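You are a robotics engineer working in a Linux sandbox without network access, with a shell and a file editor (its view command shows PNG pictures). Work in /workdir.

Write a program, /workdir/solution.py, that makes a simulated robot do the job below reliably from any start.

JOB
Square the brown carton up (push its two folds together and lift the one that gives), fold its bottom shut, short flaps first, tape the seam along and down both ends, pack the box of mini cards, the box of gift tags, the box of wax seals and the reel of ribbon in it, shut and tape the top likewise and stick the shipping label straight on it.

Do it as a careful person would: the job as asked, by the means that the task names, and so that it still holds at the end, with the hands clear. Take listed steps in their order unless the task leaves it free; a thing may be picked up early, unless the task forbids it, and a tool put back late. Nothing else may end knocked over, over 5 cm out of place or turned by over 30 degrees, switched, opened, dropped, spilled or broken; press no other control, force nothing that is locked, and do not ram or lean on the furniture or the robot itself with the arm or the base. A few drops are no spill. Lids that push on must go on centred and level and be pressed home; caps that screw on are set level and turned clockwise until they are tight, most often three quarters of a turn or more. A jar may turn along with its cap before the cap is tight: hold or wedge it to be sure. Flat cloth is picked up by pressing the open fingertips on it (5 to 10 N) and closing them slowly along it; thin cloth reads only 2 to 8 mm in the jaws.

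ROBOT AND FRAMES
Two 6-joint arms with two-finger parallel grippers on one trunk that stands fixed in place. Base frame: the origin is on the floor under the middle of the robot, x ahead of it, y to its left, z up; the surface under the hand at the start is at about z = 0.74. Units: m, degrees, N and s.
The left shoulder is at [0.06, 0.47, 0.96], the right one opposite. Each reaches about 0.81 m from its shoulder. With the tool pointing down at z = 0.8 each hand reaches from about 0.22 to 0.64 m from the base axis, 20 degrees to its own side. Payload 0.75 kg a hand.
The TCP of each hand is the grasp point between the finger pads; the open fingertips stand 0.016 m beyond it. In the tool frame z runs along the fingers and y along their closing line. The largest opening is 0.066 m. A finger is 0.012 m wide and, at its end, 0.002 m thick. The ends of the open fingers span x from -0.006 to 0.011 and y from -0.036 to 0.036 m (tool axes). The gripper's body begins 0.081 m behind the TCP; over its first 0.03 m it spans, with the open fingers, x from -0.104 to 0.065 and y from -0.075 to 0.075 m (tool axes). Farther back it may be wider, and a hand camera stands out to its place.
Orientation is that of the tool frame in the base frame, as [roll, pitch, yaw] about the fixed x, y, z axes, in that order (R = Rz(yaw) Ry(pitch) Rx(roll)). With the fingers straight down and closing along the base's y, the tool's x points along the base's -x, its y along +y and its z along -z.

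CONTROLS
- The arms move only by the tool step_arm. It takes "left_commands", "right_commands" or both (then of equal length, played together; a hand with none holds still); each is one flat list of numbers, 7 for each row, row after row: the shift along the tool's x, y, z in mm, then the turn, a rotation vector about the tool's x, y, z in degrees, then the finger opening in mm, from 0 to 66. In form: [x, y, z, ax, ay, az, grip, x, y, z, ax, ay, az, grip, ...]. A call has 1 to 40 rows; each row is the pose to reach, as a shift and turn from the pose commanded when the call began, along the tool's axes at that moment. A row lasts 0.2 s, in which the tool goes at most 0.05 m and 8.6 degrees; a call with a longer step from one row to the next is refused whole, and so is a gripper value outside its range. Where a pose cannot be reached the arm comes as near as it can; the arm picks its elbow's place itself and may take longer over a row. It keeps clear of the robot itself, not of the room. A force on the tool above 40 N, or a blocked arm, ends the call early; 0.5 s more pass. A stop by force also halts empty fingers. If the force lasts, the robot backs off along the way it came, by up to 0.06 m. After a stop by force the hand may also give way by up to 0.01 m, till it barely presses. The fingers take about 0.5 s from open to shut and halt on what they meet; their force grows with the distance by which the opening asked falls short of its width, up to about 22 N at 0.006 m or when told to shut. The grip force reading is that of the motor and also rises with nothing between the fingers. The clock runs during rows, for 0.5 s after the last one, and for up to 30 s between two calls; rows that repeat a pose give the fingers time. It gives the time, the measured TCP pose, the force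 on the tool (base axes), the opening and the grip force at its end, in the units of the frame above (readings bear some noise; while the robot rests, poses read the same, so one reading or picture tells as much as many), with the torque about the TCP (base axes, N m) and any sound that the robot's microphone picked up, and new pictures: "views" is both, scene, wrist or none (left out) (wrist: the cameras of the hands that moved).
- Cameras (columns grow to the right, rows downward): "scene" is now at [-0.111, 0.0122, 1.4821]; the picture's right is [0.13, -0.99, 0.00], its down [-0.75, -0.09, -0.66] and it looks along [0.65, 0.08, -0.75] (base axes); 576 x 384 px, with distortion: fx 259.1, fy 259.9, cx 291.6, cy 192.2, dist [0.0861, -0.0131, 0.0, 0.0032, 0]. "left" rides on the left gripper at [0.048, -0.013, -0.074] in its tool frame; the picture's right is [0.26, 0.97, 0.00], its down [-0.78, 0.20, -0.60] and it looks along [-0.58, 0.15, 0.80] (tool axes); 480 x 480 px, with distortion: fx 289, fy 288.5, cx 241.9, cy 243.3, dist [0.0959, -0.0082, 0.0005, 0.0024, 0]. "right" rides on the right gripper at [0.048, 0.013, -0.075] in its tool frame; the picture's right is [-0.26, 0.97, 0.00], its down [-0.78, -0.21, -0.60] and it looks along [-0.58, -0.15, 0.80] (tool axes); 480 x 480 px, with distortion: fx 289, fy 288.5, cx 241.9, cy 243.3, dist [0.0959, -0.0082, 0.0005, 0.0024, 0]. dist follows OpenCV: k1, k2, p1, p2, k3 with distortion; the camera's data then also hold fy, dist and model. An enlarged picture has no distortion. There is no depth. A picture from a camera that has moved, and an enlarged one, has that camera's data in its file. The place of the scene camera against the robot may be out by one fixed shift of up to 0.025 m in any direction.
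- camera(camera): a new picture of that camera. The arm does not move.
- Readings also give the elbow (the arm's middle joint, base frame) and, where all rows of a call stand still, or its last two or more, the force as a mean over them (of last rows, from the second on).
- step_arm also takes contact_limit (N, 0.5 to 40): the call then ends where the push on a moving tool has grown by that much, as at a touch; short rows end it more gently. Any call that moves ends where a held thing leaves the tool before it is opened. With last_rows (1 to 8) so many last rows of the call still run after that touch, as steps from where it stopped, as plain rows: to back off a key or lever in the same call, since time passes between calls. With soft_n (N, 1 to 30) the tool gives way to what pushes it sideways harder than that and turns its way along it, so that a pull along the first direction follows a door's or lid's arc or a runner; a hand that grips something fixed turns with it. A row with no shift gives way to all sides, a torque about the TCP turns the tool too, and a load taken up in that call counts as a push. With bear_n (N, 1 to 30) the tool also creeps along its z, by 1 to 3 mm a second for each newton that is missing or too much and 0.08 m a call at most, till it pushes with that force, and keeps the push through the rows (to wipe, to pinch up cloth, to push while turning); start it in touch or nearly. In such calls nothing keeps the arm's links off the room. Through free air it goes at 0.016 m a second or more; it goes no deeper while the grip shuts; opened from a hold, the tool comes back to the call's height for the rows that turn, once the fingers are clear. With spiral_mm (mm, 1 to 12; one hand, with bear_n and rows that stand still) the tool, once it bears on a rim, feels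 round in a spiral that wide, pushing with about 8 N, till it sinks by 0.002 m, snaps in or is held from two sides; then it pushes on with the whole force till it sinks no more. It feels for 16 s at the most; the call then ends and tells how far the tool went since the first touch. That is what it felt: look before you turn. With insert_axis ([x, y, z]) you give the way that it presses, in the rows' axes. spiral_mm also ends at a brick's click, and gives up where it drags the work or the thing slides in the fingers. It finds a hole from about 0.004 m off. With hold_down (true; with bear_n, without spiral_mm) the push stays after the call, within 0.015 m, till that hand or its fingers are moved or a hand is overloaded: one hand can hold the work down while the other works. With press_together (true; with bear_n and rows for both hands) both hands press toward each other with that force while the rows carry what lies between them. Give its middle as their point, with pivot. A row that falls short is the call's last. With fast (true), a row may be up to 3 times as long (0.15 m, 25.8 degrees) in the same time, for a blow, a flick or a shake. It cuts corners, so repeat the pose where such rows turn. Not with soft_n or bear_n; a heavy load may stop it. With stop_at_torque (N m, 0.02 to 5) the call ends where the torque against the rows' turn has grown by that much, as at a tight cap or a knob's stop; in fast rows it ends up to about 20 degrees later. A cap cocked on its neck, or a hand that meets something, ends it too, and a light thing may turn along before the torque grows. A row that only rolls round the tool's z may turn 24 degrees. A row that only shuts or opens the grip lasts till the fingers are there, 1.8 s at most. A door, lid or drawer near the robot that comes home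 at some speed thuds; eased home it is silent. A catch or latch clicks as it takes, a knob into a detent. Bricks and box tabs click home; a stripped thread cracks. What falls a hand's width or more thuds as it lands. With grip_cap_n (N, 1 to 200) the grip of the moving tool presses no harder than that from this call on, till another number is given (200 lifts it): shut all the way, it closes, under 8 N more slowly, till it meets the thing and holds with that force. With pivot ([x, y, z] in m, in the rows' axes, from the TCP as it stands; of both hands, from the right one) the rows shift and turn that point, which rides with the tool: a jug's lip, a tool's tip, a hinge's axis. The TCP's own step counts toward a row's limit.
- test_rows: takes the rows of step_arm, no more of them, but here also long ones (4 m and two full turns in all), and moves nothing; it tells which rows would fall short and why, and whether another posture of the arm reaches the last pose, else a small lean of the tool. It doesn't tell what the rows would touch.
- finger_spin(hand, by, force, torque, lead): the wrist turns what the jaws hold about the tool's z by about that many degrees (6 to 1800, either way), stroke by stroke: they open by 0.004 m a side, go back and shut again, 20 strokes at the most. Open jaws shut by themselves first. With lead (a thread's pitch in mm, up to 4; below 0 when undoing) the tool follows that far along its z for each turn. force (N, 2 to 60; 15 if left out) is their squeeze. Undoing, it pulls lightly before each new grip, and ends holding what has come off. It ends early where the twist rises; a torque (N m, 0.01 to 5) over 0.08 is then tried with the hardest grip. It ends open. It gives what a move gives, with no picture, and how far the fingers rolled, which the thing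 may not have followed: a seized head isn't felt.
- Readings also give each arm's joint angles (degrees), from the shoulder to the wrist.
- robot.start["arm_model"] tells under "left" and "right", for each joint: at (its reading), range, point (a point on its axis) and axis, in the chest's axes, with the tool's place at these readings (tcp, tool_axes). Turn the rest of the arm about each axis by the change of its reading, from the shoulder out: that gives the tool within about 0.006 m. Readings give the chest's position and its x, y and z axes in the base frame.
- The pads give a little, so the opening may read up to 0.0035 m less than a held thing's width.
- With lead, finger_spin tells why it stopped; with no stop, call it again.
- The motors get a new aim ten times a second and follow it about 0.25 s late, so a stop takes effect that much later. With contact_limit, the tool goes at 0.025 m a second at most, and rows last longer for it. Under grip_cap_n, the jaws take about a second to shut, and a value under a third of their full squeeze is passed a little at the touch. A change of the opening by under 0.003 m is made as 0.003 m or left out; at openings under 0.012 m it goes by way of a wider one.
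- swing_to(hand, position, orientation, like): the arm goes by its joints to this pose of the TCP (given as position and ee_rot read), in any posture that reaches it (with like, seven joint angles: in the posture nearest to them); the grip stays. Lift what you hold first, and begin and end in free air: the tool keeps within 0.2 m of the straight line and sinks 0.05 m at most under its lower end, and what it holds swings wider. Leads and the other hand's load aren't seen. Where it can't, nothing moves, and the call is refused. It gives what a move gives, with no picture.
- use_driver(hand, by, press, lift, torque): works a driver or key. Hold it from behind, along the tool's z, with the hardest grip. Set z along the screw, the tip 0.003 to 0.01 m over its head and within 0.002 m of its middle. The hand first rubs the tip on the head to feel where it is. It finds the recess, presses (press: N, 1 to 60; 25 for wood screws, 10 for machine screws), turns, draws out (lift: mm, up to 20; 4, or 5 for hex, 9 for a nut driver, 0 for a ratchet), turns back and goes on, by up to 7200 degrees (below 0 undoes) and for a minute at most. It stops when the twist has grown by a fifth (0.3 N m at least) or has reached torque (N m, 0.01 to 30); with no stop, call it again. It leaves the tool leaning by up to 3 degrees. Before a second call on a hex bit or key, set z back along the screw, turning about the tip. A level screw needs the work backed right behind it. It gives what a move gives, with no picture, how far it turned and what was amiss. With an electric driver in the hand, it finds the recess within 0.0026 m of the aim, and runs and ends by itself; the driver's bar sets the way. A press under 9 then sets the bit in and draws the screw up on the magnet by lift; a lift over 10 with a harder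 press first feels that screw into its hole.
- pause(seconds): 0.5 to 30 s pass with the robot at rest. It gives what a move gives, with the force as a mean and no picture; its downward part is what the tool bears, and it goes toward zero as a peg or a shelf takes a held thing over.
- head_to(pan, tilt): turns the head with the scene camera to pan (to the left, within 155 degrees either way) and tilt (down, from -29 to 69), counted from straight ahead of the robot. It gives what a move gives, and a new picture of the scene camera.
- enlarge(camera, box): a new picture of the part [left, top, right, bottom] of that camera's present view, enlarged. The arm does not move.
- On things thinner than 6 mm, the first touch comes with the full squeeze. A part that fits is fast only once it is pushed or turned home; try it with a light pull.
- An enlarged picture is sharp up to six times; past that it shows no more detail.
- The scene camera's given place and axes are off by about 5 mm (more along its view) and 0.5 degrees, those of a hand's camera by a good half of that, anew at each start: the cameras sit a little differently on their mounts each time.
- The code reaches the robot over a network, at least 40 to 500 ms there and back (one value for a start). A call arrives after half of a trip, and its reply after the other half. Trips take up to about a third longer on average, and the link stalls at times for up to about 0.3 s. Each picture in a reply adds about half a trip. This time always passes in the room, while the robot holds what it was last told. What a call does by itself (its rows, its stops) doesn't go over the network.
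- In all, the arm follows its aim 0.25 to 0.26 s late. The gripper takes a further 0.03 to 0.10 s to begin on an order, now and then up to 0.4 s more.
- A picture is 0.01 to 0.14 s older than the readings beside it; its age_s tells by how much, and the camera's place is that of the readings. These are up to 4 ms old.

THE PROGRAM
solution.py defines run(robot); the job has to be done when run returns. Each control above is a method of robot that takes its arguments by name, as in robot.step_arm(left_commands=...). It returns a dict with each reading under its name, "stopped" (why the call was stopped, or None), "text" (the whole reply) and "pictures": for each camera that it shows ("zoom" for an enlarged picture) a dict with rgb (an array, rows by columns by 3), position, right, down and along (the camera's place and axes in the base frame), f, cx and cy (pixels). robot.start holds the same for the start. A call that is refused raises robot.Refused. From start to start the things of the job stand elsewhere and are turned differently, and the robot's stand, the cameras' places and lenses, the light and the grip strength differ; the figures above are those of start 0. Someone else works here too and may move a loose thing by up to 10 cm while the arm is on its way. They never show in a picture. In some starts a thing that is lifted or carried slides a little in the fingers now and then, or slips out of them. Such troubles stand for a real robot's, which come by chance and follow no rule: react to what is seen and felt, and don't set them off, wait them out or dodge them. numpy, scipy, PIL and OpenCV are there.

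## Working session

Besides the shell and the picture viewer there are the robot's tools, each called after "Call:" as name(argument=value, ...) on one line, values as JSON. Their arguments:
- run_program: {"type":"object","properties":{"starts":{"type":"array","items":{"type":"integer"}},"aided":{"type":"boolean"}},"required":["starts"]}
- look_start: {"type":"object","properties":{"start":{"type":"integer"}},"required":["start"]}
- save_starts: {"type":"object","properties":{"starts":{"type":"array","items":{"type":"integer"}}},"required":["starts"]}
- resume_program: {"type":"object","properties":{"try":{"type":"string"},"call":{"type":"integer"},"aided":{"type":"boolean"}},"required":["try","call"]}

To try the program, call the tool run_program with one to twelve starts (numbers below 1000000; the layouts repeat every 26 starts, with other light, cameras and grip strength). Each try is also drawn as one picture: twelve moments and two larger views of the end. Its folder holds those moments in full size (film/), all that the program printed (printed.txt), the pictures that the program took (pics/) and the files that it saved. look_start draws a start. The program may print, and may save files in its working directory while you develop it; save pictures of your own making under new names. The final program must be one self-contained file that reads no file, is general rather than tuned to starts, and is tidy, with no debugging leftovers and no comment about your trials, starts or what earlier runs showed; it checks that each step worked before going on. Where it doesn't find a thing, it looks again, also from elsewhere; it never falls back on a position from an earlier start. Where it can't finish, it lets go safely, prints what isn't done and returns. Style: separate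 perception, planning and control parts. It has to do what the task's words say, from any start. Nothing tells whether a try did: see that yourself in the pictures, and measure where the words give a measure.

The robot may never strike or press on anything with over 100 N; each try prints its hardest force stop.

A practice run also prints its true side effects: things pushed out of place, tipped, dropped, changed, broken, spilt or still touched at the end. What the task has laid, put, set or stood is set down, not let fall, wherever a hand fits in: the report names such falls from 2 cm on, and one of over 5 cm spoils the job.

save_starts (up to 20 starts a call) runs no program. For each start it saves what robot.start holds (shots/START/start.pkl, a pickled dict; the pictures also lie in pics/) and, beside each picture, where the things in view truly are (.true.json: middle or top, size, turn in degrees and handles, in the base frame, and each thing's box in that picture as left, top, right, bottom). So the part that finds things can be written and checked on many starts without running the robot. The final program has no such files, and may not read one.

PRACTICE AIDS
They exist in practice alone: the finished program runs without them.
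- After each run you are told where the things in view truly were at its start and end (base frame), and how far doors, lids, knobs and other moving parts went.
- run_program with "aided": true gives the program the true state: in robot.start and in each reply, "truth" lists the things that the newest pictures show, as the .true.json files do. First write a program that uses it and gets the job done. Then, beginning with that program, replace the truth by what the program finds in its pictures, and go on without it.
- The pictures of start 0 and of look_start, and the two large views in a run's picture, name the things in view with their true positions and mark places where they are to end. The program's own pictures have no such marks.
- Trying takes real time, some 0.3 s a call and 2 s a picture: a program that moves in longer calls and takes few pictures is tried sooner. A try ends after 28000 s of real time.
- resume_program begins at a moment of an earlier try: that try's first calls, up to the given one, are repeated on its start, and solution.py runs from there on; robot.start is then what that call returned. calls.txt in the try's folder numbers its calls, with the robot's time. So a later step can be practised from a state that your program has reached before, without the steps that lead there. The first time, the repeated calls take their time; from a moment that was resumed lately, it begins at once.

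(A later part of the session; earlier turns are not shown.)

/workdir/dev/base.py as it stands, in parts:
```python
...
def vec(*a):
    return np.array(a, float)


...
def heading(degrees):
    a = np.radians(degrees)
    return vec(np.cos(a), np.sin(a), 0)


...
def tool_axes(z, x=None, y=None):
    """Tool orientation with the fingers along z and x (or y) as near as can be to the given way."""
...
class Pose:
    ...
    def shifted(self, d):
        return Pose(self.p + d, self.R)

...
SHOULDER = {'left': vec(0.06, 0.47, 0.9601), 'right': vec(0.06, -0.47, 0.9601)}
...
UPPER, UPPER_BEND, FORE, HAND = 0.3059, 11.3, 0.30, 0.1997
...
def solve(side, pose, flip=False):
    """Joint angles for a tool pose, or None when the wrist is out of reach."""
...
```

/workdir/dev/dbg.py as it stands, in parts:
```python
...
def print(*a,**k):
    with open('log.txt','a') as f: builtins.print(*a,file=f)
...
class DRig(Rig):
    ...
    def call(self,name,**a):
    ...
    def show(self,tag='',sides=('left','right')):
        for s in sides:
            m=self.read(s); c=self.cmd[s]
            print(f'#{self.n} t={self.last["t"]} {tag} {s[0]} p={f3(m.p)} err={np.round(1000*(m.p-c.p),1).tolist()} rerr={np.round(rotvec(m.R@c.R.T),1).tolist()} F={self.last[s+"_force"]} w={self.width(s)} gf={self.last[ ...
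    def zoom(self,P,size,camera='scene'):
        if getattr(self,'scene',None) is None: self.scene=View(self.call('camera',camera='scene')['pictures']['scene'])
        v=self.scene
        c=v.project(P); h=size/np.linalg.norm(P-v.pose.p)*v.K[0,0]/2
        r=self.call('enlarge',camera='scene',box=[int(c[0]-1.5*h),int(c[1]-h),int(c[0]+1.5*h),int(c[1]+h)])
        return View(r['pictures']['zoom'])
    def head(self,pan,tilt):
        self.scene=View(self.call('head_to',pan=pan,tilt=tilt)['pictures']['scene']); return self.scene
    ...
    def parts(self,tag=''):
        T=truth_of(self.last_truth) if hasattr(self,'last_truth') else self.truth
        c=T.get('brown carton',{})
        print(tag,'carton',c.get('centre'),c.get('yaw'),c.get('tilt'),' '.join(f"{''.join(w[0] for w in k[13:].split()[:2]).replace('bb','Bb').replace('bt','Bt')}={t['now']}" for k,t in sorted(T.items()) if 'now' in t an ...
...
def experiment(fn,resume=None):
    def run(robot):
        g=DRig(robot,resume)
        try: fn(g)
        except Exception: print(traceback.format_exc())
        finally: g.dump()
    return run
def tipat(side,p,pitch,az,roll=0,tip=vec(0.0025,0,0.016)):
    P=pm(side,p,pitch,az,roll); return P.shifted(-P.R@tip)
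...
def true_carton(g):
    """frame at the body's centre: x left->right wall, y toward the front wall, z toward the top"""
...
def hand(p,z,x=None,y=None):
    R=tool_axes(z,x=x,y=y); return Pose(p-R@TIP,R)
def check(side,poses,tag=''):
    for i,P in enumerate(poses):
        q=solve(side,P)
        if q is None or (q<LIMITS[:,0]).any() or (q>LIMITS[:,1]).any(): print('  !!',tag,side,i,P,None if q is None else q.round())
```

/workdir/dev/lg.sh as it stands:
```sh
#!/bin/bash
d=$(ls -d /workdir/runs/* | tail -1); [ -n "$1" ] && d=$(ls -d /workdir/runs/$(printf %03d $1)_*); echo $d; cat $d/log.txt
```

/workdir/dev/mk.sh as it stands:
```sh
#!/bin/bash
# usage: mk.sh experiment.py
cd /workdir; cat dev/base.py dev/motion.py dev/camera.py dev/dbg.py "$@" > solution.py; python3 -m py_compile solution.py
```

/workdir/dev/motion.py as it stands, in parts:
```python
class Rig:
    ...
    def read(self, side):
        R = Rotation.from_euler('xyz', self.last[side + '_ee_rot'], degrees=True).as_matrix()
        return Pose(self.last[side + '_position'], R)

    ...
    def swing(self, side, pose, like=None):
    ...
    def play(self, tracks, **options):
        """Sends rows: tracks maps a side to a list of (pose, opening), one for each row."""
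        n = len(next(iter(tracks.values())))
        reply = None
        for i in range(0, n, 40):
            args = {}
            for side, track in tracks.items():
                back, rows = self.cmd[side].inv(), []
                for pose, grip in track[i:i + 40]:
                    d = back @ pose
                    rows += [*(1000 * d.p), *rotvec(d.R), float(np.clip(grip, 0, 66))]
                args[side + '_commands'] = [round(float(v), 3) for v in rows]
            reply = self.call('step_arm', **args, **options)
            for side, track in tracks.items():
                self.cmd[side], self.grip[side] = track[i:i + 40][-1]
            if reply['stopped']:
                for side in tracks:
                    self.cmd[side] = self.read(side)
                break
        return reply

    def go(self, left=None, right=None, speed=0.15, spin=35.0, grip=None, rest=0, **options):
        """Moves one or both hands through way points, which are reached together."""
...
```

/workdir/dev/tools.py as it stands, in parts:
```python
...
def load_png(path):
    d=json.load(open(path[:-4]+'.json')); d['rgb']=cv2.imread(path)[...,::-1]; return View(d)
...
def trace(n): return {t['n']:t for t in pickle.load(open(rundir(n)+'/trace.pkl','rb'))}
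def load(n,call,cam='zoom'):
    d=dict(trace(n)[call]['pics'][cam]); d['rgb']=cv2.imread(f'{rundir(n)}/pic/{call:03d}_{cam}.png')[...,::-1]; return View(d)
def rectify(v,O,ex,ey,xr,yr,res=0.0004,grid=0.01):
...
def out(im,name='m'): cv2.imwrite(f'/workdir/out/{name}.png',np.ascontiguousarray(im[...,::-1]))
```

```bash
cd /workdir && dev/lg.sh | cut -c1-125; dev/mm.py 4 0.6 - L8
```

```text
/workdir/runs/020_start16
P([ 0.4065 -0.0113  0.86  ] z[-0. -0. -1.] x[-0.01 -1.    0.  ]) 90.3
rel carton [0.335, -0.01, 0.86] -91.0 90 bw=91.1 lb=48.7 lw=88.9 rb=43.9 rw=88.9
#59 t=77.7 120 l p=[0.41, 0.0581, 0.9083] err=[2.8, 2.5, 11.5] rerr=[-1.2, -1.4, 0.1] F=[-8.0, 11.0, 5.3] w=0.0 gf=17.8 q=[41
#59 t=77.7 120 r p=[0.4099, -0.0826, 0.9072] err=[4.1, -4.3, 10.4] rerr=[0.7, -1.6, -0.4] F=[-10.7, -13.8, 7.0] w=0.0 gf=25.6
120 carton [0.336, -0.013, 0.86] -91.0 90 bw=90.9 lb=123.5 lw=89.1 rb=104.9 rw=89.1
rel carton [0.336, -0.012, 0.86] -91.0 90 bw=91.6 lb=64.1 lw=88.4 rb=54.1 rw=88.4
#63 t=82.2 140 l p=[0.4188, 0.068, 0.904] err=[11.6, 6.2, 19.1] rerr=[-1.8, -2.5, -0.9] F=[-8.5, 24.4, 10.3] w=0.0 gf=18.4 q=
#63 t=82.2 140 r p=[0.4194, -0.0955, 0.9049] err=[13.6, -11.0, 20.0] rerr=[1.0, -3.1, 0.5] F=[-9.0, -23.9, 15.1] w=0.0 gf=25.
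140 carton [0.339, -0.014, 0.861] -91.0 90 bw=90.5 fb=5.4 lb=147.0 lw=89.5 rb=117.1 rw=89.5
rel carton [0.337, -0.013, 0.86] -91.0 90 bw=90.6 lb=91.2 lw=89.4 rb=73.2 rw=89.4
#67 t=86.5 160 l p=[0.4139, 0.0688, 0.9016] err=[6.5, -5.9, 25.7] rerr=[-3.1, -2.0, 0.1] F=[10.5, -1.8, 16.8] w=0.0 gf=18.2 q
#67 t=86.5 160 r p=[0.4162, -0.0952, 0.9041] err=[10.6, 2.2, 28.2] rerr=[2.2, -2.8, -0.6] F=[8.5, -1.2, 25.2] w=0.0 gf=25.7 q
160 carton [0.34, -0.013, 0.86] -91.0 90 bw=89.3 fb=2.7 lb=145.7 lw=90.7 rb=121.5 rw=90.7
rel carton [0.338, -0.012, 0.86] -91.0 90 bw=90.8 lb=109.5 lw=89.2 rb=92.4 rw=89.2
10s carton [0.338, -0.012, 0.86] -91.0 90 bw=90.8 lb=107.4 lw=89.2 rb=91.2 rw=89.2
wall 53 s, sim 99.5
/workdir/runs/020_start16 8 (1380, 460)
```

View /workdir/out/m.png

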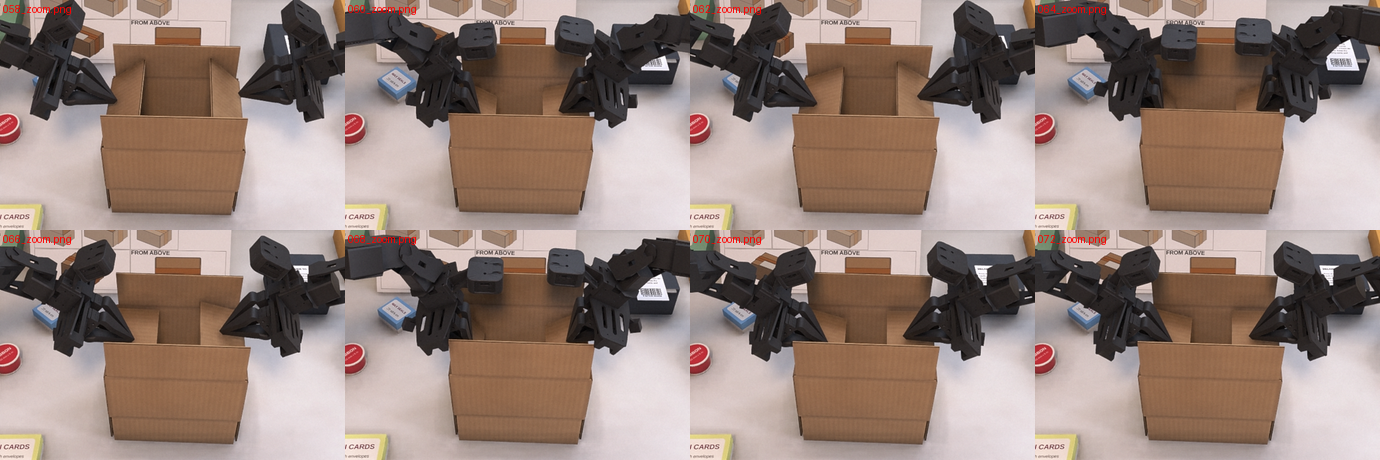

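```bash
cd /workdir
cat > /tmp/lay.py <<'E'
exec(open('/workdir/dev/tools.py').read())
S=300
def px(p): return (int((0.6-p[1])*S),int((0.9-p[0])*S))
tiles=[]
for s in range(26):
    v=load_png(f'/workdir/shots/{s}/pics/000_scene.png') if glob.glob(f'/workdir/shots/{s}/pics/000_scene.png') else load_png(glob.glob(f'/workdir/shots/{s}/pics/*scene.png')[0])
    im=rectify(v,vec(0,0,0.745),-Y,X,(-0.6,0.6),(0.15,0.9),res=1/S,grid=0)
    T={}
    for f in glob.glob(f'/workdir/shots/{s}/pics/*.true.json'):
        for t in json.load(open(f))['things']: T[t['name']]=t
    def rect(c,a,b,yaw,col):
        e,n=heading(yaw),heading(yaw+90); c=np.array(c)
        cv2.polylines(im,[np.array([px(c+i*a/2*e+j*b/2*n) for i,j in ((1,1),(1,-1),(-1,-1),(-1,1))])],True,col,1)
    for n,t in T.items():
        if n=='brown carton': rect(t['centre']+0.07*heading(t['yaw']),0.34,0.24,t['yaw'],(255,0,0))
        elif 'carton' not in n: rect(t['centre'],*t['size'][:2],t['yaw'],(0,0,255) if 'label' not in n else (0,200,0))
    for x in (0.3,0.4,0.5,0.6):
        for y in np.arange(-0.4,0.41,0.1): cv2.circle(im,px((x,y)),1+(abs(y)<0.01),(0,0,0),-1)
    cv2.putText(im,str(s),(2,14),0,0.5,(255,0,0),2); tiles.append(im[15:,40:-20] if False else im)
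tiles+= [np.zeros_like(tiles[0])]*4
out(np.vstack([np.hstack(tiles[i:i+5]) for i in range(0,30,5)]))
E
python3 /tmp/lay.py
```

```text
(no output)
```

View /workdir/out/m.png

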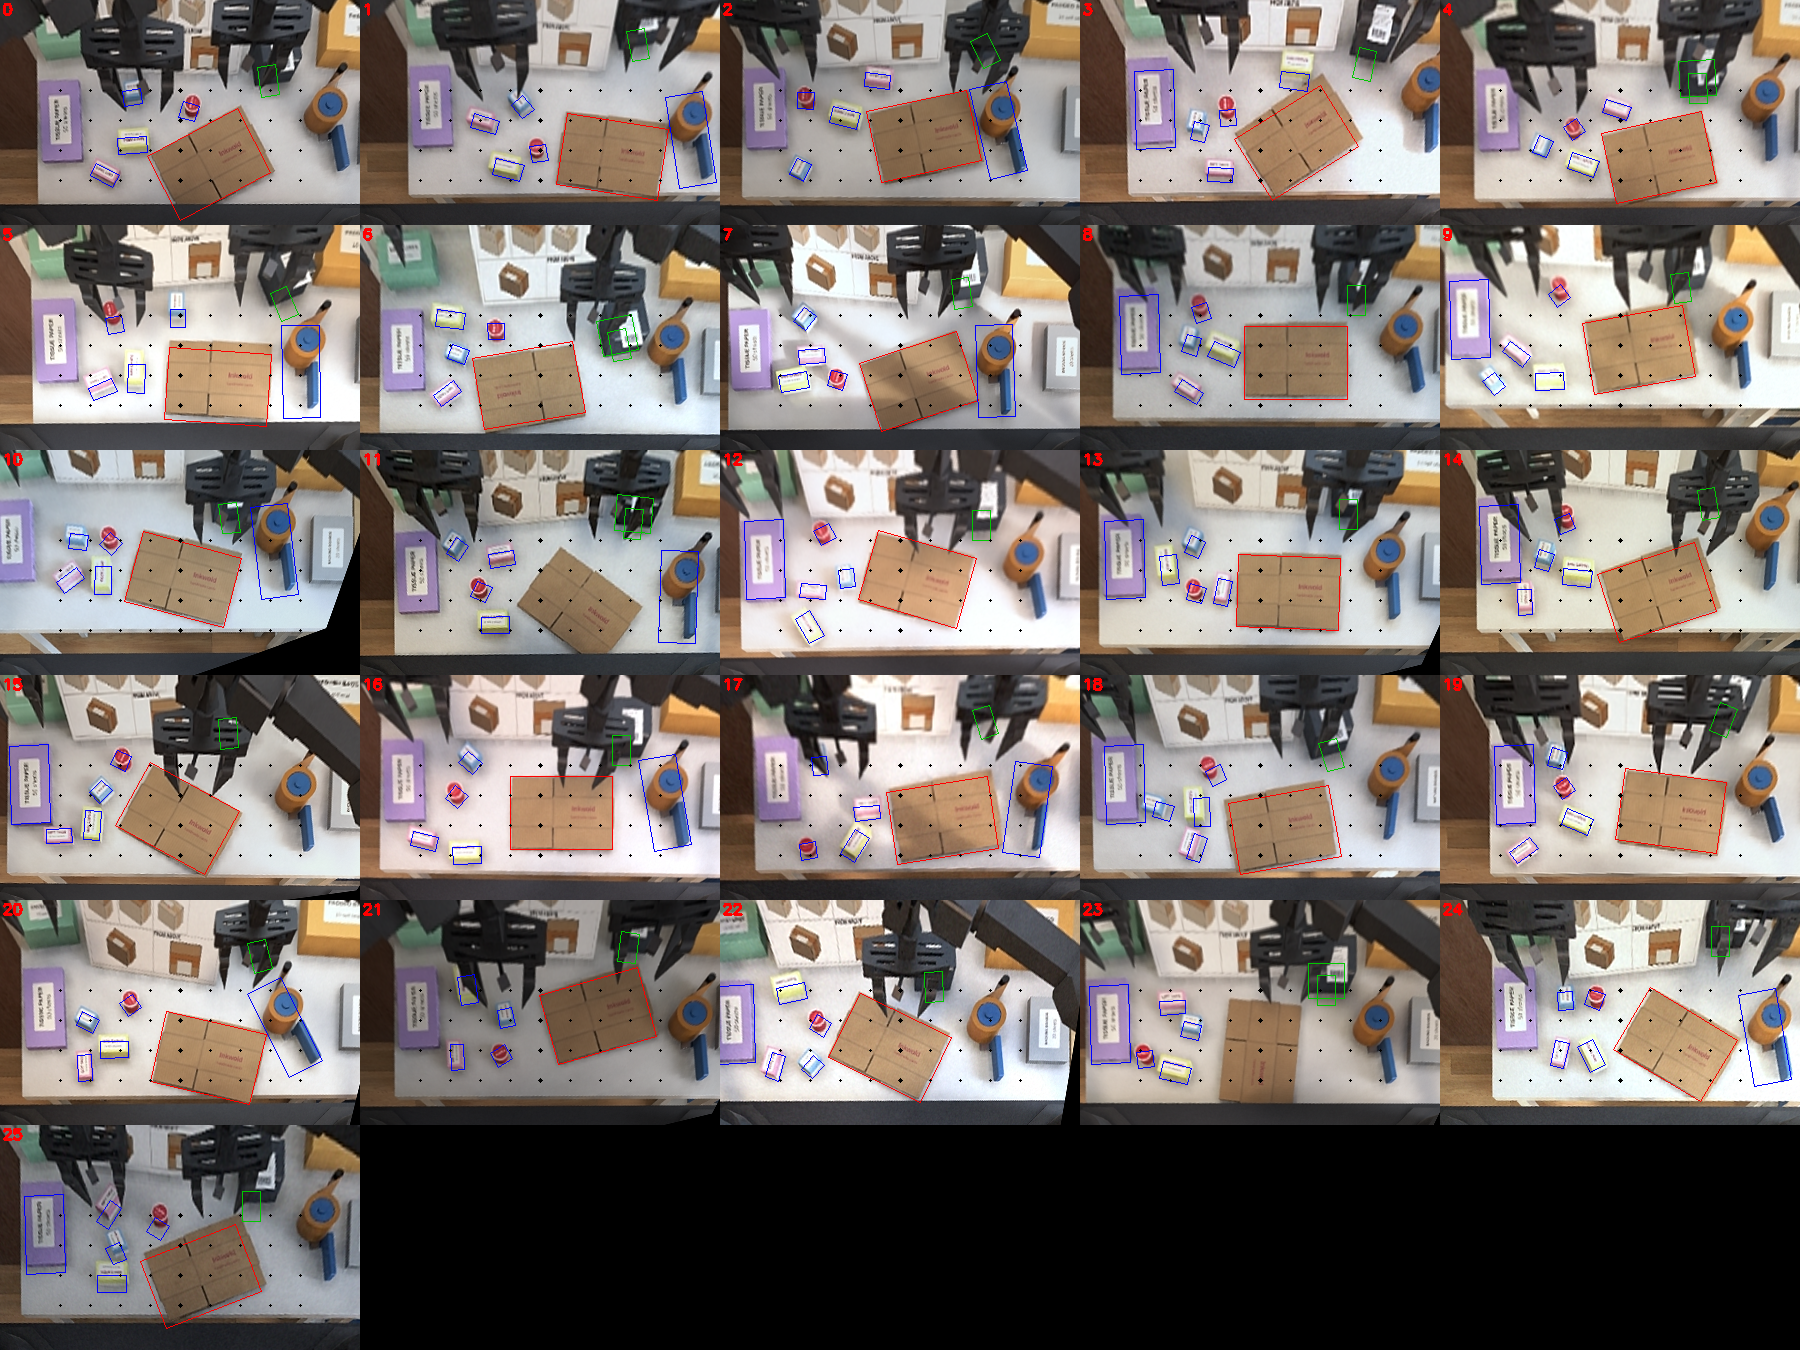

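```bash
cd /workdir && cat > /tmp/r.py <<'E'
exec(open('/workdir/dev/tools.py').read())
ROLLER=vec(0.1415,-0.0505,0.0)
def gun_pose(roller,m_az,beta):
    m=heading(m_az); b=np.radians(beta); x=-(Z*np.cos(b)+m*np.sin(b)); z=np.cross(Z,m)
    R=np.column_stack([x,np.cross(z,x),z]); return Pose(roller-R@ROLLER,R)
def tool(G,psi,gx=-0.102):
    a=np.radians(psi); z=G.R@vec(np.cos(a),0,-np.sin(a)); R=tool_axes(z,x=G.R@vec(-np.sin(a),0,-np.cos(a))*-1)
    return Pose(G@vec(gx,-0.019,0)-0.008*z,R)
for c in ((0.39,-0.10),(0.36,-0.13)):
  for maz in (90,110,125):
    for psi in (0,30,50,70):
        m=heading(maz); C=vec(*c,0.913); Q=[];D=[]
        for s,z,b in ((-0.115,-0.05,0),(-0.115,0.012,10),(0,0.012,25),(0.115,0.012,25),(0.115,-0.05,25),(0.115,-0.05,-15)):
            T=tool(gun_pose(C+s*m+z*Z,maz,b),psi); q=solve('right',T); Q.append(q); D.append(np.linalg.norm(T.p-HAND*T.R[:,2]-SHOULDER['right']))
        print(c,maz,psi,np.round(D,2),[None if q is None else (int(q[3]),int(q[4])) for q in Q])
E
python3 /tmp/r.py
```

```text
(0.39, -0.1) 90 0 [0.53 0.61 0.74 0.82 0.8  0.58] [(0, 102), None, None, None, None, (10, 95)]
(0.39, -0.1) 90 30 [0.46 0.54 0.67 0.77 0.74 0.51] [(-21, 72), (-29, 95), None, None, None, (-18, 66)]
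(0.39, -0.1) 90 50 [0.4  0.48 0.62 0.71 0.69 0.47] [(-45, 58), (-47, 77), None, None, None, (-47, 57)]
(0.39, -0.1) 90 70 [0.34 0.42 0.56 0.66 0.64 0.44] [(-76, 55), (-70, 67), (-71, 84), None, None, (-76, 61)]
(0.39, -0.1) 110 0 [0.57 0.62 0.71 0.78 0.75 0.58] [(0, 108), None, None, None, None, (13, 102)]
(0.39, -0.1) 110 30 [0.47 0.54 0.62 0.7  0.67 0.5 ] [(-8, 65), (-20, 84), None, None, None, (-5, 59)]
(0.39, -0.1) 110 50 [0.4  0.47 0.56 0.64 0.61 0.44] [(-21, 38), (-33, 57), (-51, 83), None, None, (-33, 38)]
(0.39, -0.1) 110 70 [0.34 0.4  0.49 0.58 0.55 0.39] [(-77, 19), (-63, 36), (-71, 63), (-68, 75), (-71, 70), (-84, 36)]
(0.39, -0.1) 125 0 [0.6  0.64 0.68 0.73 0.7  0.59] [(0, 117), None, None, None, None, (15, 107)]
(0.39, -0.1) 125 30 [0.5  0.54 0.59 0.65 0.61 0.49] [(2, 66), (-11, 79), (-36, 97), None, None, (6, 59)]
(0.39, -0.1) 125 50 [0.43 0.47 0.52 0.58 0.55 0.43] [(7, 35), (-14, 48), (-47, 67), (-49, 82), (-51, 73), (-7, 30)]
(0.39, -0.1) 125 70 [0.36 0.4  0.45 0.51 0.48 0.37] [(64, 6), (-27, 16), (-71, 46), (-69, 59), (-76, 55), (-92, 15)]
(0.36, -0.13) 90 0 [0.5  0.58 0.7  0.79 0.76 0.54] [(0, 100), (-9, 125), None, None, None, (10, 89)]
(0.36, -0.13) 90 30 [0.43 0.51 0.64 0.73 0.7  0.48] [(-21, 72), (-29, 94), None, None, None, (-19, 64)]
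(0.36, -0.13) 90 50 [0.37 0.45 0.59 0.68 0.66 0.44] [(-45, 60), (-47, 79), (-56, 102), None, None, (-49, 57)]
(0.36, -0.13) 90 70 [0.31 0.39 0.53 0.63 0.6  0.41] [(-75, 58), (-70, 70), (-71, 85), None, (-72, 92), (-77, 63)]
(0.36, -0.13) 110 0 [0.54 0.59 0.67 0.74 0.71 0.55] [(0, 103), (-11, 125), None, None, None, (13, 95)]
(0.36, -0.13) 110 30 [0.45 0.51 0.59 0.67 0.64 0.46] [(-7, 64), (-20, 82), (-40, 108), None, None, (-5, 57)]
(0.36, -0.13) 110 50 [0.37 0.44 0.53 0.61 0.58 0.41] [(-20, 38), (-34, 58), (-52, 82), None, (-53, 89), (-36, 38)]
(0.36, -0.13) 110 70 [0.31 0.37 0.46 0.55 0.52 0.36] [(-72, 18), (-62, 37), (-72, 65), (-70, 75), (-73, 72), (-84, 39)]
(0.36, -0.13) 125 0 [0.57 0.61 0.65 0.7  0.67 0.56] [(0, 107), None, None, None, None, (15, 99)]
(0.36, -0.13) 125 30 [0.47 0.51 0.56 0.62 0.58 0.46] [(3, 64), (-11, 77), (-36, 93), None, (-38, 98), (6, 57)]
(0.36, -0.13) 125 50 [0.4  0.44 0.49 0.55 0.52 0.39] [(10, 35), (-14, 47), (-48, 68), (-50, 81), (-53, 73), (-9, 29)]
(0.36, -0.13) 125 70 [0.33 0.37 0.42 0.49 0.45 0.33] [(67, 9), (-23, 17), (-72, 49), (-71, 61), (-78, 58), (-92, 17)]
```

```bash
cd /workdir && cat > exp/e16.py <<'E'
def main(g):
    g.head(0,42)
    C,w=true_carton(g); print(C,w)
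    def look(tag): g.zoom(C.p+0.04*Z,0.33); g.parts(tag)
    SG=dict(left=-1,right=1); ex,ey,_=C.R.T
    def at(s,a,r=0.05,gap=0.004):
        i=-SG[s]*ey; c,n=np.cos(np.radians(a)),np.sin(np.radians(a))
        H=C@vec(0,SG[s]*0.0715,-0.051)
        return tipat(s,H+r*(Z*c+i*n)+gap*(Z*n-i*c)-0.006*Z,45,dict(left=-103,right=60)[s])
    g.go(**{s:[g.cmd[s].shifted(SG[s]*0.05*ex+0.05*Z),at(s,0,0.13,0.03).shifted(SG[s]*0.1*ex)] for s in SG}); look('free')
    W={s:[at(s,0,0.12,0.035),at(s,0,gap=0.03)] for s in SG}
    for s in W: check(s,W[s])
    g.go(**W); look('pre')
    for a in (15,30,45,65,90):
        g.go(**{s:at(s,a) for s in SG},speed=0.05); g.show(f'{a}'); look(f'{a}')
run=experiment(main,('020_start16',69))
E
dev/mk.sh exp/e16.py
```

```text
(no output)
```

Call:
resume_program(try="020_start16", call=69, aided=true)

```text
start 16: the program ran to its end; ended at 102 s after 15 calls; force stops 0; side effects: none; picture: runs/021_start16/film.png
truly, at the start (base frame, m): brown carton middle [0.44, 0.0, 0.741], turned -90.0 degrees; box of mini cards middle [0.299, 0.243, 0.757], turned -88.0 degrees; brown carton inside top [0.395, 0.0, 0.813], turned -90.0 degrees; box of gift tags middle [0.345, 0.384, 0.754], turned -103.0 degrees; box of wax seals middle [0.606, 0.231, 0.755], turned -131.0 degrees; reel of ribbon middle [0.492, 0.278, 0.754], turned -41.0 degrees; shipping label middle [0.648, -0.27, 0.815], turned -90.0 degrees; brown carton back bottom flap middle [0.355, -0.14, 0.75], turned to 0.0 degrees (shut 90.0, open 0.0); brown carton front bottom flap middle [0.355, 0.0, 0.741], turned to 0.0 degrees (shut 90.0, open 0.0); brown carton back wall middle [0.44, -0.14, 0.75], turned to 178.0 degrees (shut 90.0, open 0.0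); brown carton left bottom flap middle [0.358, 0.03, 0.747], turned to 0.0 degrees (shut 90.0, open 0.0); brown carton left wall middle [0.44, 0.03, 0.747], turned to 2.0 degrees (shut 90.0, open 0.0); brown carton back top flap middle [0.525, -0.14, 0.75], turned to 0.0 degrees (shut 90.0, open 0.0); brown carton front top flap middle [0.525, 0.0, 0.741], turned to 0.0 degrees (shut 90.0, open 0.0); brown carton left top flap middle [0.522, 0.03, 0.747], turned to 0.0 degrees (shut 90.0, open 0.0); blue tape gun middle [0.474, -0.416, 0.769], turned 10.0 degrees
truly, at the end (base frame, m): brown carton middle [0.338, -0.011, 0.86], turned -91.0 degrees; box of mini cards middle [0.299, 0.243, 0.757], turned -88.0 degrees; brown carton inside top [0.409, -0.013, 0.905], turned -91.0 degrees; box of gift tags middle [0.345, 0.384, 0.754], turned -103.0 degrees; box of wax seals middle [0.606, 0.231, 0.755], turned -131.0 degrees; reel of ribbon middle [0.493, 0.297, 0.754], turned -41.0 degrees; shipping label middle [0.648, -0.27, 0.815], turned -90.0 degrees; brown carton left bottom flap middle [0.41, 0.052, 0.912], turned to 82.5 degrees (shut 90.0, open 0.0); brown carton back bottom flap middle [0.48, -0.017, 0.946], turned to 1.2 degrees (shut 90.0, open 0.0); brown carton right bottom flap middle [0.408, -0.083, 0.922], turned to 65.8 degrees (shut 90.0, open 0.0); brown carton front bottom flap middle [0.339, -0.011, 0.946], turned to 1.4 degrees (shut 90.0, open 0.0); brown carton left wall middle [0.412, 0.087, 0.86], turned to 88.9 degrees (shut 90.0, open 0.0); brown carton back wall middle [0.481, -0.017, 0.86], turned to 91.1 degrees (shut 90.0, open 0.0); brown carton right wall middle [0.407, -0.116, 0.86], turned to 88.9 degrees (shut 90.0, open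 0.0); brown carton left top flap middle [0.412, 0.087, 0.778], turned to -0.0 degrees (shut 90.0, open 0.0); brown carton front top flap middle [0.338, -0.011, 0.775], turned to 0.4 degrees (shut 90.0, open 0.0)
truly, parts that move: brown carton back bottom flap turns from 90 (shut) to 0 (open) degrees: 0 at the start, 0 to 1.2 on the way, 1.2 at the end; brown carton front bottom flap turns from 90 (shut) to 0 (open) degrees: 0 at the start, 0 to 5.4 on the way, 1.4 at the end; brown carton back wall turns from 90 (shut) to 0 (open) degrees: 178 at the start, 89.3 to 178 on the way, 91.1 at the end; brown carton left bottom flap turns from 90 (shut) to 0 (open) degrees: 0 at the start, 0 to 147 on the way, 82.5 at the end; brown carton left wall turns from 90 (shut) to 0 (open) degrees: 2 at the start, 2 to 90.7 on the way, 88.9 at the end; brown carton back top flap turns from 90 (shut) to 0 (open) degrees: 0 at the start, 0 to 0 on the way, 0 at the end; brown carton front top flap turns from 90 (shut) to 0 (open) degrees: 0 at the start, -1.6 to 1.7 on the way, 0.4 at the end; brown carton left top flap turns from 90 (shut) to 0 (open) degrees: 0 at the start, 0 to 0 on the way, -0 at the end
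```

```bash
cd /workdir && dev/lg.sh | cut -c1-125; dev/mm.py 4 0.6 - L7
```

```text
/workdir/runs/021_start16
P([ 0.4095 -0.0144  0.86  ] z[-0. -0. -1.] x[-0.02 -1.    0.  ]) 89.2
free carton [0.338, -0.011, 0.86] -91.0 90 bw=91.1 lb=82.5 lw=88.9 rb=65.8 rw=88.9
  !!  left 0 P([ 0.5181 -0.0072  1.0381] z[-0.159 -0.689 -0.707] x[ 0.159  0.689 -0.707]) None
  !!  left 1 P([ 0.5131 -0.0071  0.9681] z[-0.159 -0.689 -0.707] x[ 0.159  0.689 -0.707]) None
  #73 step_arm stopped=None ['left hand out of reach, approached as far as the arm can: row 2 (row 2: the arm is stretched; s
pre carton [0.338, -0.011, 0.86] -91.0 90 bw=91.1 lb=82.5 lw=88.9 rb=65.8 rw=88.9
#75 t=95.8 15 l p=[0.4794, 0.0496, 1.022] err=[5.4, 56.0, 54.6] rerr=[1.4, 1.2, 0.3] F=[24.0, -14.0, 3.8] w=0.0 gf=18.1 q=[32
#75 t=95.8 15 r p=[0.3359, -0.0731, 1.0407] err=[-6.4, -51.7, 73.3] rerr=[-0.5, -1.0, -0.0] F=[-10.0, -9.7, -4.1] w=0.0 gf=25
15 carton [0.338, -0.011, 0.86] -91.0 90 bw=91.1 lb=82.5 lw=88.9 rb=65.8 rw=88.9
#77 t=97.1 30 l p=[0.4674, 0.0511, 1.0192] err=[5.8, 57.2, 55.8] rerr=[1.4, 1.1, 0.3] F=[22.2, -12.9, 3.2] w=0.0 gf=18.1 q=[3
#77 t=97.1 30 r p=[0.3471, -0.0743, 1.036] err=[-7.6, -52.6, 72.6] rerr=[-0.7, -0.8, -0.1] F=[-8.5, -10.0, -3.7] w=0.0 gf=26.
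30 carton [0.338, -0.011, 0.86] -91.0 90 bw=91.1 lb=82.5 lw=88.9 rb=65.8 rw=88.9
#79 t=98.4 45 l p=[0.4556, 0.0507, 1.0134] err=[5.0, 56.6, 57.1] rerr=[1.3, 1.0, 0.3] F=[20.4, -12.7, 2.1] w=0.0 gf=18.3 q=[3
#79 t=98.4 45 r p=[0.3572, -0.0735, 1.0293] err=[-8.5, -51.6, 73.0] rerr=[-0.8, -0.7, 0.0] F=[-9.0, -9.4, -1.9] w=0.0 gf=25.6
45 carton [0.338, -0.011, 0.86] -91.0 90 bw=91.1 lb=82.5 lw=88.9 rb=65.8 rw=88.9
#81 t=99.7 65 l p=[0.4428, 0.0513, 1.001] err=[3.3, 57.0, 58.2] rerr=[1.3, 1.0, 0.2] F=[19.5, -11.6, 2.3] w=0.0 gf=17.8 q=[34
#81 t=99.7 65 r p=[0.3695, -0.0737, 1.0191] err=[-7.3, -51.6, 76.3] rerr=[-0.6, -0.9, 0.0] F=[-5.3, -5.1, 1.9] w=0.0 gf=25.2 
65 carton [0.338, -0.011, 0.86] -91.0 90 bw=91.1 lb=82.5 lw=88.9 rb=65.8 rw=88.9
#83 t=101.3 90 l p=[0.4372, 0.0521, 0.9805] err=[4.1, 57.6, 58.4] rerr=[1.2, 1.0, 0.2] F=[17.7, -10.9, -0.8] w=0.0 gf=18.2 q=
#83 t=101.3 90 r p=[0.3775, -0.0726, 1.003] err=[-5.7, -50.4, 80.9] rerr=[-0.2, -1.2, 0.1] F=[0.6, 2.1, 5.9] w=0.0 gf=25.5 q=
90 carton [0.338, -0.011, 0.86] -91.0 90 bw=91.1 lb=82.5 lw=88.9 rb=65.8 rw=88.9
wall 21 s, sim 101.3
/workdir/runs/021_start16 7 (1380, 460)
```

View /workdir/out/m.png

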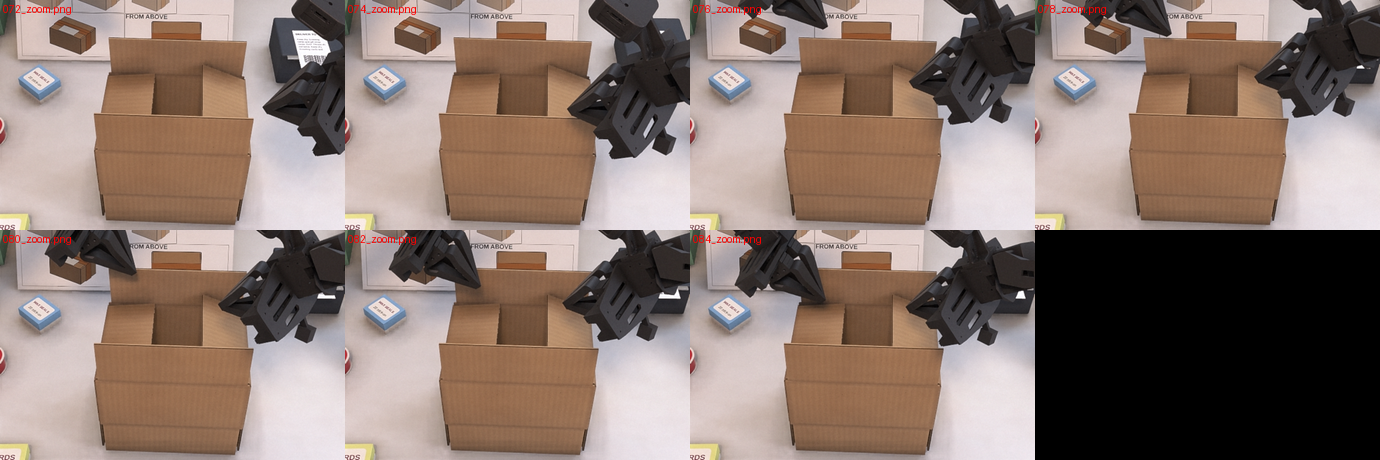

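```bash
cd /workdir && python3 - <<'E'
exec(open('/workdir/dev/tools.py').read())
t=trace(21)[73]; print([l for l in t['reply']['text'].split('\n') if not l.startswith(('left_','right_','chest'))]); print(t['reply'].keys())
E
```

```text
['t: 94.0', 'left hand out of reach, approached as far as the arm can: row 2 (row 2: the arm is stretched; short by 0.006 m and 0.0 degrees)', "left joints allow a turn about the tool's z of: [110.0, -240.0]", "right joints allow a turn about the tool's z of: [170.0, -170.0]", 'head pan, tilt: [0.1, 42.0]', 'stops so far: 1, the hardest at 40 N']
dict_keys(['stopped', 'text', 't', 'left_position', 'left_ee_rot', 'left_force', 'left_ft_torque', 'left_grip_width', 'left_gripper_force', 'left_joint angles', 'left_elbow', 'left hand out of reach, approached as far as the arm can', 'right_position', 'right_ee_rot', 'right_force', 'right_ft_torque', 'right_grip_width', 'right_gripper_force', 'right_joint angles', 'right_elbow', "left joints allow a turn about the tool's z of", "right joints allow a turn about the tool's z of", 'chest position', 'chest axes', 'head pan, tilt', 'stops so far', 'truth'])
```

```bash
cd /workdir && python3 - <<'E'
s=open('dev/motion.py').read()
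s=s.replace("""            if reply['stopped']:
""","""            if 'out of reach' in reply['text']:
                raise RuntimeError('out of reach')
            if reply['stopped']:
""")
open('dev/motion.py','w').write(s)
E
sed -i 's/,45,dict(left=-103,right=60)\[s\])/,dict(left=32,right=45)[s],dict(left=-92,right=60)[s])/' exp/e16.py; dev/mk.sh exp/e16.py
```

```text
(no output)
```

Call:
resume_program(try="020_start16", call=69, aided=true)

```text
start 16: the program ran to its end; ended at 103 s after 15 calls; force stops 2, the hardest at 40 N; side effects: order front bottom is still touched; order back bottom is still touched; picture: runs/022_start16/film.png
truly, at the start (base frame, m): brown carton middle [0.44, 0.0, 0.741], turned -90.0 degrees; box of mini cards middle [0.299, 0.243, 0.757], turned -88.0 degrees; brown carton inside top [0.395, 0.0, 0.813], turned -90.0 degrees; box of gift tags middle [0.345, 0.384, 0.754], turned -103.0 degrees; box of wax seals middle [0.606, 0.231, 0.755], turned -131.0 degrees; reel of ribbon middle [0.492, 0.278, 0.754], turned -41.0 degrees; shipping label middle [0.648, -0.27, 0.815], turned -90.0 degrees; brown carton back bottom flap middle [0.355, -0.14, 0.75], turned to 0.0 degrees (shut 90.0, open 0.0); brown carton front bottom flap middle [0.355, 0.0, 0.741], turned to 0.0 degrees (shut 90.0, open 0.0); brown carton back wall middle [0.44, -0.14, 0.75], turned to 178.0 degrees (shut 90.0, open 0.0); brown carton left bottom flap middle [0.358, 0.03, 0.747], turned to 0.0 degrees (shut 90.0, open 0.0); brown carton left wall middle [0.44, 0.03, 0.747], turned to 2.0 degrees (shut 90.0, open 0.0); brown carton back top flap middle [0.525, -0.14, 0.75], turned to 0.0 degrees (shut 90.0, open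 0.0); brown carton front top flap middle [0.525, 0.0, 0.741], turned to 0.0 degrees (shut 90.0, open 0.0); brown carton left top flap middle [0.522, 0.03, 0.747], turned to 0.0 degrees (shut 90.0, open 0.0); blue tape gun middle [0.474, -0.416, 0.769], turned 10.0 degrees
truly, at the end (base frame, m): brown carton middle [0.347, -0.003, 0.861], turned -76.0 degrees; box of mini cards middle [0.299, 0.243, 0.757], turned -88.0 degrees; box of gift tags middle [0.345, 0.384, 0.754], turned -103.0 degrees; box of wax seals middle [0.606, 0.231, 0.755], turned -131.0 degrees; reel of ribbon middle [0.493, 0.297, 0.754], turned -41.0 degrees; shipping label middle [0.648, -0.27, 0.815], turned -90.0 degrees; brown carton back bottom flap middle [0.484, 0.028, 0.946], turned to 3.5 degrees (shut 90.0, open 0.0); brown carton front bottom flap middle [0.353, -0.002, 0.945], turned to 10.5 degrees (shut 90.0, open 0.0); brown carton back wall middle [0.487, 0.029, 0.861], turned to 91.6 degrees (shut 90.0, open 0.0); brown carton right bottom flap middle [0.435, -0.054, 0.921], turned to 66.2 degrees (shut 90.0, open 0.0); brown carton left bottom flap middle [0.399, 0.077, 0.912], turned to 82.4 degrees (shut 90.0, open 0.0); brown carton left wall middle [0.392, 0.111, 0.86], turned to 88.4 degrees (shut 90.0, open 0.0); brown carton right wall middle [0.442, -0.086, 0.861], turned to 88.4 degrees (shut 90.0, open 0.0); brown carton front top flap middle [0.346, -0.004, 0.775], turned to -2.3 degrees (shut 90.0, open 0.0); brown carton left top flap middle [0.392, 0.111, 0.778], turned to -0.0 degrees (shut 90.0, open 0.0); brown carton right top flap middle [0.442, -0.086, 0.779], turned to -0.0 degrees (shut 90.0, open 0.0)
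truly, parts that move: brown carton back bottom flap turns from 90 (shut) to 0 (open) degrees: 0 at the start, 0 to 3.7 on the way, 3.5 at the end; brown carton front bottom flap turns from 90 (shut) to 0 (open) degrees: 0 at the start, 0 to 10.8 on the way, 10.5 at the end; brown carton back wall turns from 90 (shut) to 0 (open) degrees: 178 at the start, 90.8 to 178 on the way, 91.6 at the end; brown carton left bottom flap turns from 90 (shut) to 0 (open) degrees: 0 at the start, 0 to 109.9 on the way, 82.4 at the end; brown carton left wall turns from 90 (shut) to 0 (open) degrees: 2 at the start, 2 to 89.2 on the way, 88.4 at the end; brown carton back top flap turns from 90 (shut) to 0 (open) degrees: 0 at the start, 0 to 0 on the way, 0 at the end; brown carton front top flap turns from 90 (shut) to 0 (open) degrees: 0 at the start, -2.4 to 4.4 on the way, -2.3 at the end; brown carton left top flap turns from 90 (shut) to 0 (open) degrees: 0 at the start, 0 to 0 on the way, -0 at the end
```

```bash
cd /workdir && dev/lg.sh | cut -c1-125; dev/mm.py 3 0.7 - L6
```

```text
/workdir/runs/022_start16
P([ 0.4095 -0.0144  0.86  ] z[-0. -0. -1.] x[-0.02 -1.    0.  ]) 89.2
free carton [0.338, -0.011, 0.86] -91.0 90 bw=91.2 lb=82.5 lw=88.8 rb=65.8 rw=88.8
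pre carton [0.338, -0.011, 0.86] -91.0 90 bw=91.2 lb=82.5 lw=88.8 rb=65.8 rw=88.8
#75 t=96.5 15 l p=[0.4895, 0.0102, 0.9554] err=[17.2, 13.6, -9.5] rerr=[1.0, -0.9, 1.8] F=[25.5, -6.3, 1.3] w=0.0 gf=18.0 q=[
#75 t=96.5 15 r p=[0.3286, -0.0192, 0.9651] err=[-13.7, 2.2, -2.3] rerr=[-0.8, -0.5, 1.0] F=[-19.6, -15.9, 0.7] w=0.0 gf=25.8
15 carton [0.326, -0.011, 0.86] -86.0 90 Bb=3.5 bw=91.6 fb=10.5 ft=3.9 lb=82.4 lw=88.4 rb=65.8 rw=88.4
#77 t=97.8 30 l p=[0.4911, 0.0201, 0.9557] err=[31.3, 23.3, -5.2] rerr=[0.7, -1.1, 3.9] F=[32.7, -3.1, 3.7] w=0.0 gf=17.8 q=[
#77 t=97.8 30 r p=[0.3328, -0.0159, 0.9647] err=[-21.9, 5.8, 1.3] rerr=[-0.6, -0.5, 2.0] F=[-25.7, -19.7, 2.9] w=0.0 gf=26.5 
30 carton [0.33, -0.01, 0.861] -83.0 90 Bb=3.7 bw=91.6 fb=10.6 ft=4.4 lb=82.4 lw=88.4 rb=65.9 rw=88.4
#79 t=99.2 45 l p=[0.495, 0.0315, 0.9562] err=[46.1, 34.4, 2.4] rerr=[0.2, -1.3, 6.1] F=[37.7, 1.0, 6.8] w=0.0 gf=17.4 q=[33,
#79 t=99.2 45 r p=[0.3391, -0.0122, 0.9655] err=[-26.6, 9.7, 9.2] rerr=[-0.2, -0.5, 2.6] F=[-29.8, -20.5, 11.3] w=0.0 gf=27.0
45 carton [0.337, -0.008, 0.861] -79.0 90 Bb=3.7 bw=91.6 fb=10.8 ft=3.3 lb=82.4 lw=88.4 rb=66.0 rw=88.4
  #81 step_arm stopped=stopped in row 2 (left hand): the force on the tool passed its limit at 40 N (the readings []
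#81 t=100.6 65 l p=[0.4986, 0.0398, 0.9606] err=[0.0, 0.0, 0.0] rerr=[0.0, 0.0, 0.0] F=[-12.4, 8.1, -0.4] w=0.0 gf=0.1 q=[32,
#81 t=100.6 65 r p=[0.3424, -0.0107, 0.9639] err=[0.0, 0.0, 0.0] rerr=[0.0, 0.0, 0.0] F=[-1.1, 0.2, -0.8] w=0.0 gf=26.6 q=[57
65 carton [0.343, -0.005, 0.86] -76.0 89 Bb=3.5 bw=91.6 fb=9.5 lb=82.4 lw=88.4 rb=66.1 rw=88.4
  #83 step_arm stopped=stopped in row 8 (left hand): the force on the tool passed its limit at 40 N (the readings []
#83 t=103.0 90 l p=[0.5049, 0.0433, 0.9607] err=[0.0, 0.0, 0.0] rerr=[0.0, 0.0, 0.0] F=[-4.8, 2.5, -0.5] w=0.0 gf=0.1 q=[31, 
#83 t=103.0 90 r p=[0.3472, -0.0071, 0.963] err=[0.0, 0.0, 0.0] rerr=[0.0, 0.0, 0.0] F=[-3.0, -1.8, -0.5] w=0.0 gf=26.6 q=[56
90 carton [0.347, -0.003, 0.861] -76.0 90 Bb=3.5 bw=91.6 fb=10.5 ft=-2.4 lb=82.4 lw=88.4 rb=66.2 rw=88.4
wall 32 s, sim 103.0
/workdir/runs/022_start16 6 (1209, 536)
```

View /workdir/out/m.png

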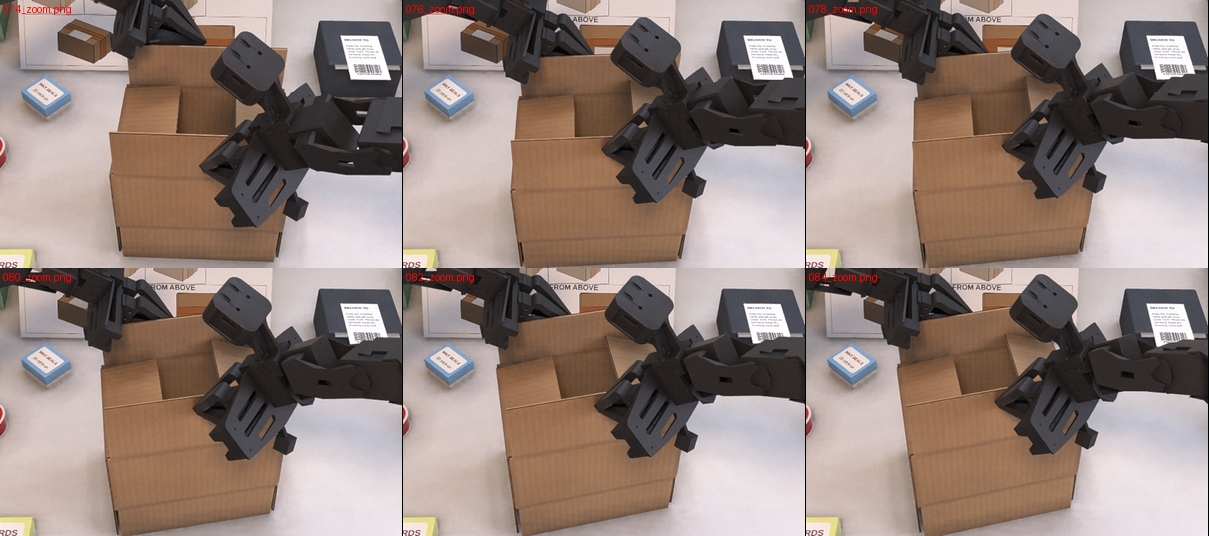

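```bash
cd /workdir
cat > exp/e17.py <<'E'
def main(g):
    g.head(0,42)
    C,w=true_carton(g); print(C,w)
    def look(tag): g.zoom(C.p+0.04*Z,0.36); g.parts(tag)
    SG=dict(left=-1,right=1); ex,ey,_=C.R.T
    H={s:C@vec(SG[s]*0.1015,0,-0.047) for s in SG}
    def at(s,inn,up,pitch,roll=-1):
        i=-SG[s]*ex; p=np.radians(pitch)
        return hand(H[s]+inn*i+up*Z,i*np.cos(p)-Z*np.sin(p),x=roll*(-Z-i))
    g.go(**{s:[g.cmd[s].shifted(SG[s]*0.05*ex+0.05*Z),at(s,-0.06,0.1,60,1)] for s in SG}); look('free')
    for s in SG:
        P=at(s,-0.05,0.1,70); print(solve(s,P).round()); g.swing(s,P,like=solve(s,P))
    g.go(**{s:[at(s,0.04,0.06,75),at(s,0.04,-0.005,80)] for s in SG},speed=0.08); g.show('90'); look('90')
    for inn,up in ((0.035,-0.03),(0.02,-0.03),(0.005,-0.03),(-0.005,-0.03)):
        g.go(**{s:at(s,inn,up,83) for s in SG},speed=0.05); g.show(f'{inn}'); look(f'{inn}')
    g.go(**{s:[at(s,0.03,-0.02,80),at(s,0.03,0.06,75),at(s,-0.06,0.1,60)] for s in SG},speed=0.08); look('free')
    g.call('pause',seconds=10); look('10s')
run=experiment(main,('020_start16',71))
E
dev/mk.sh exp/e17.py
```

```text
(no output)
```

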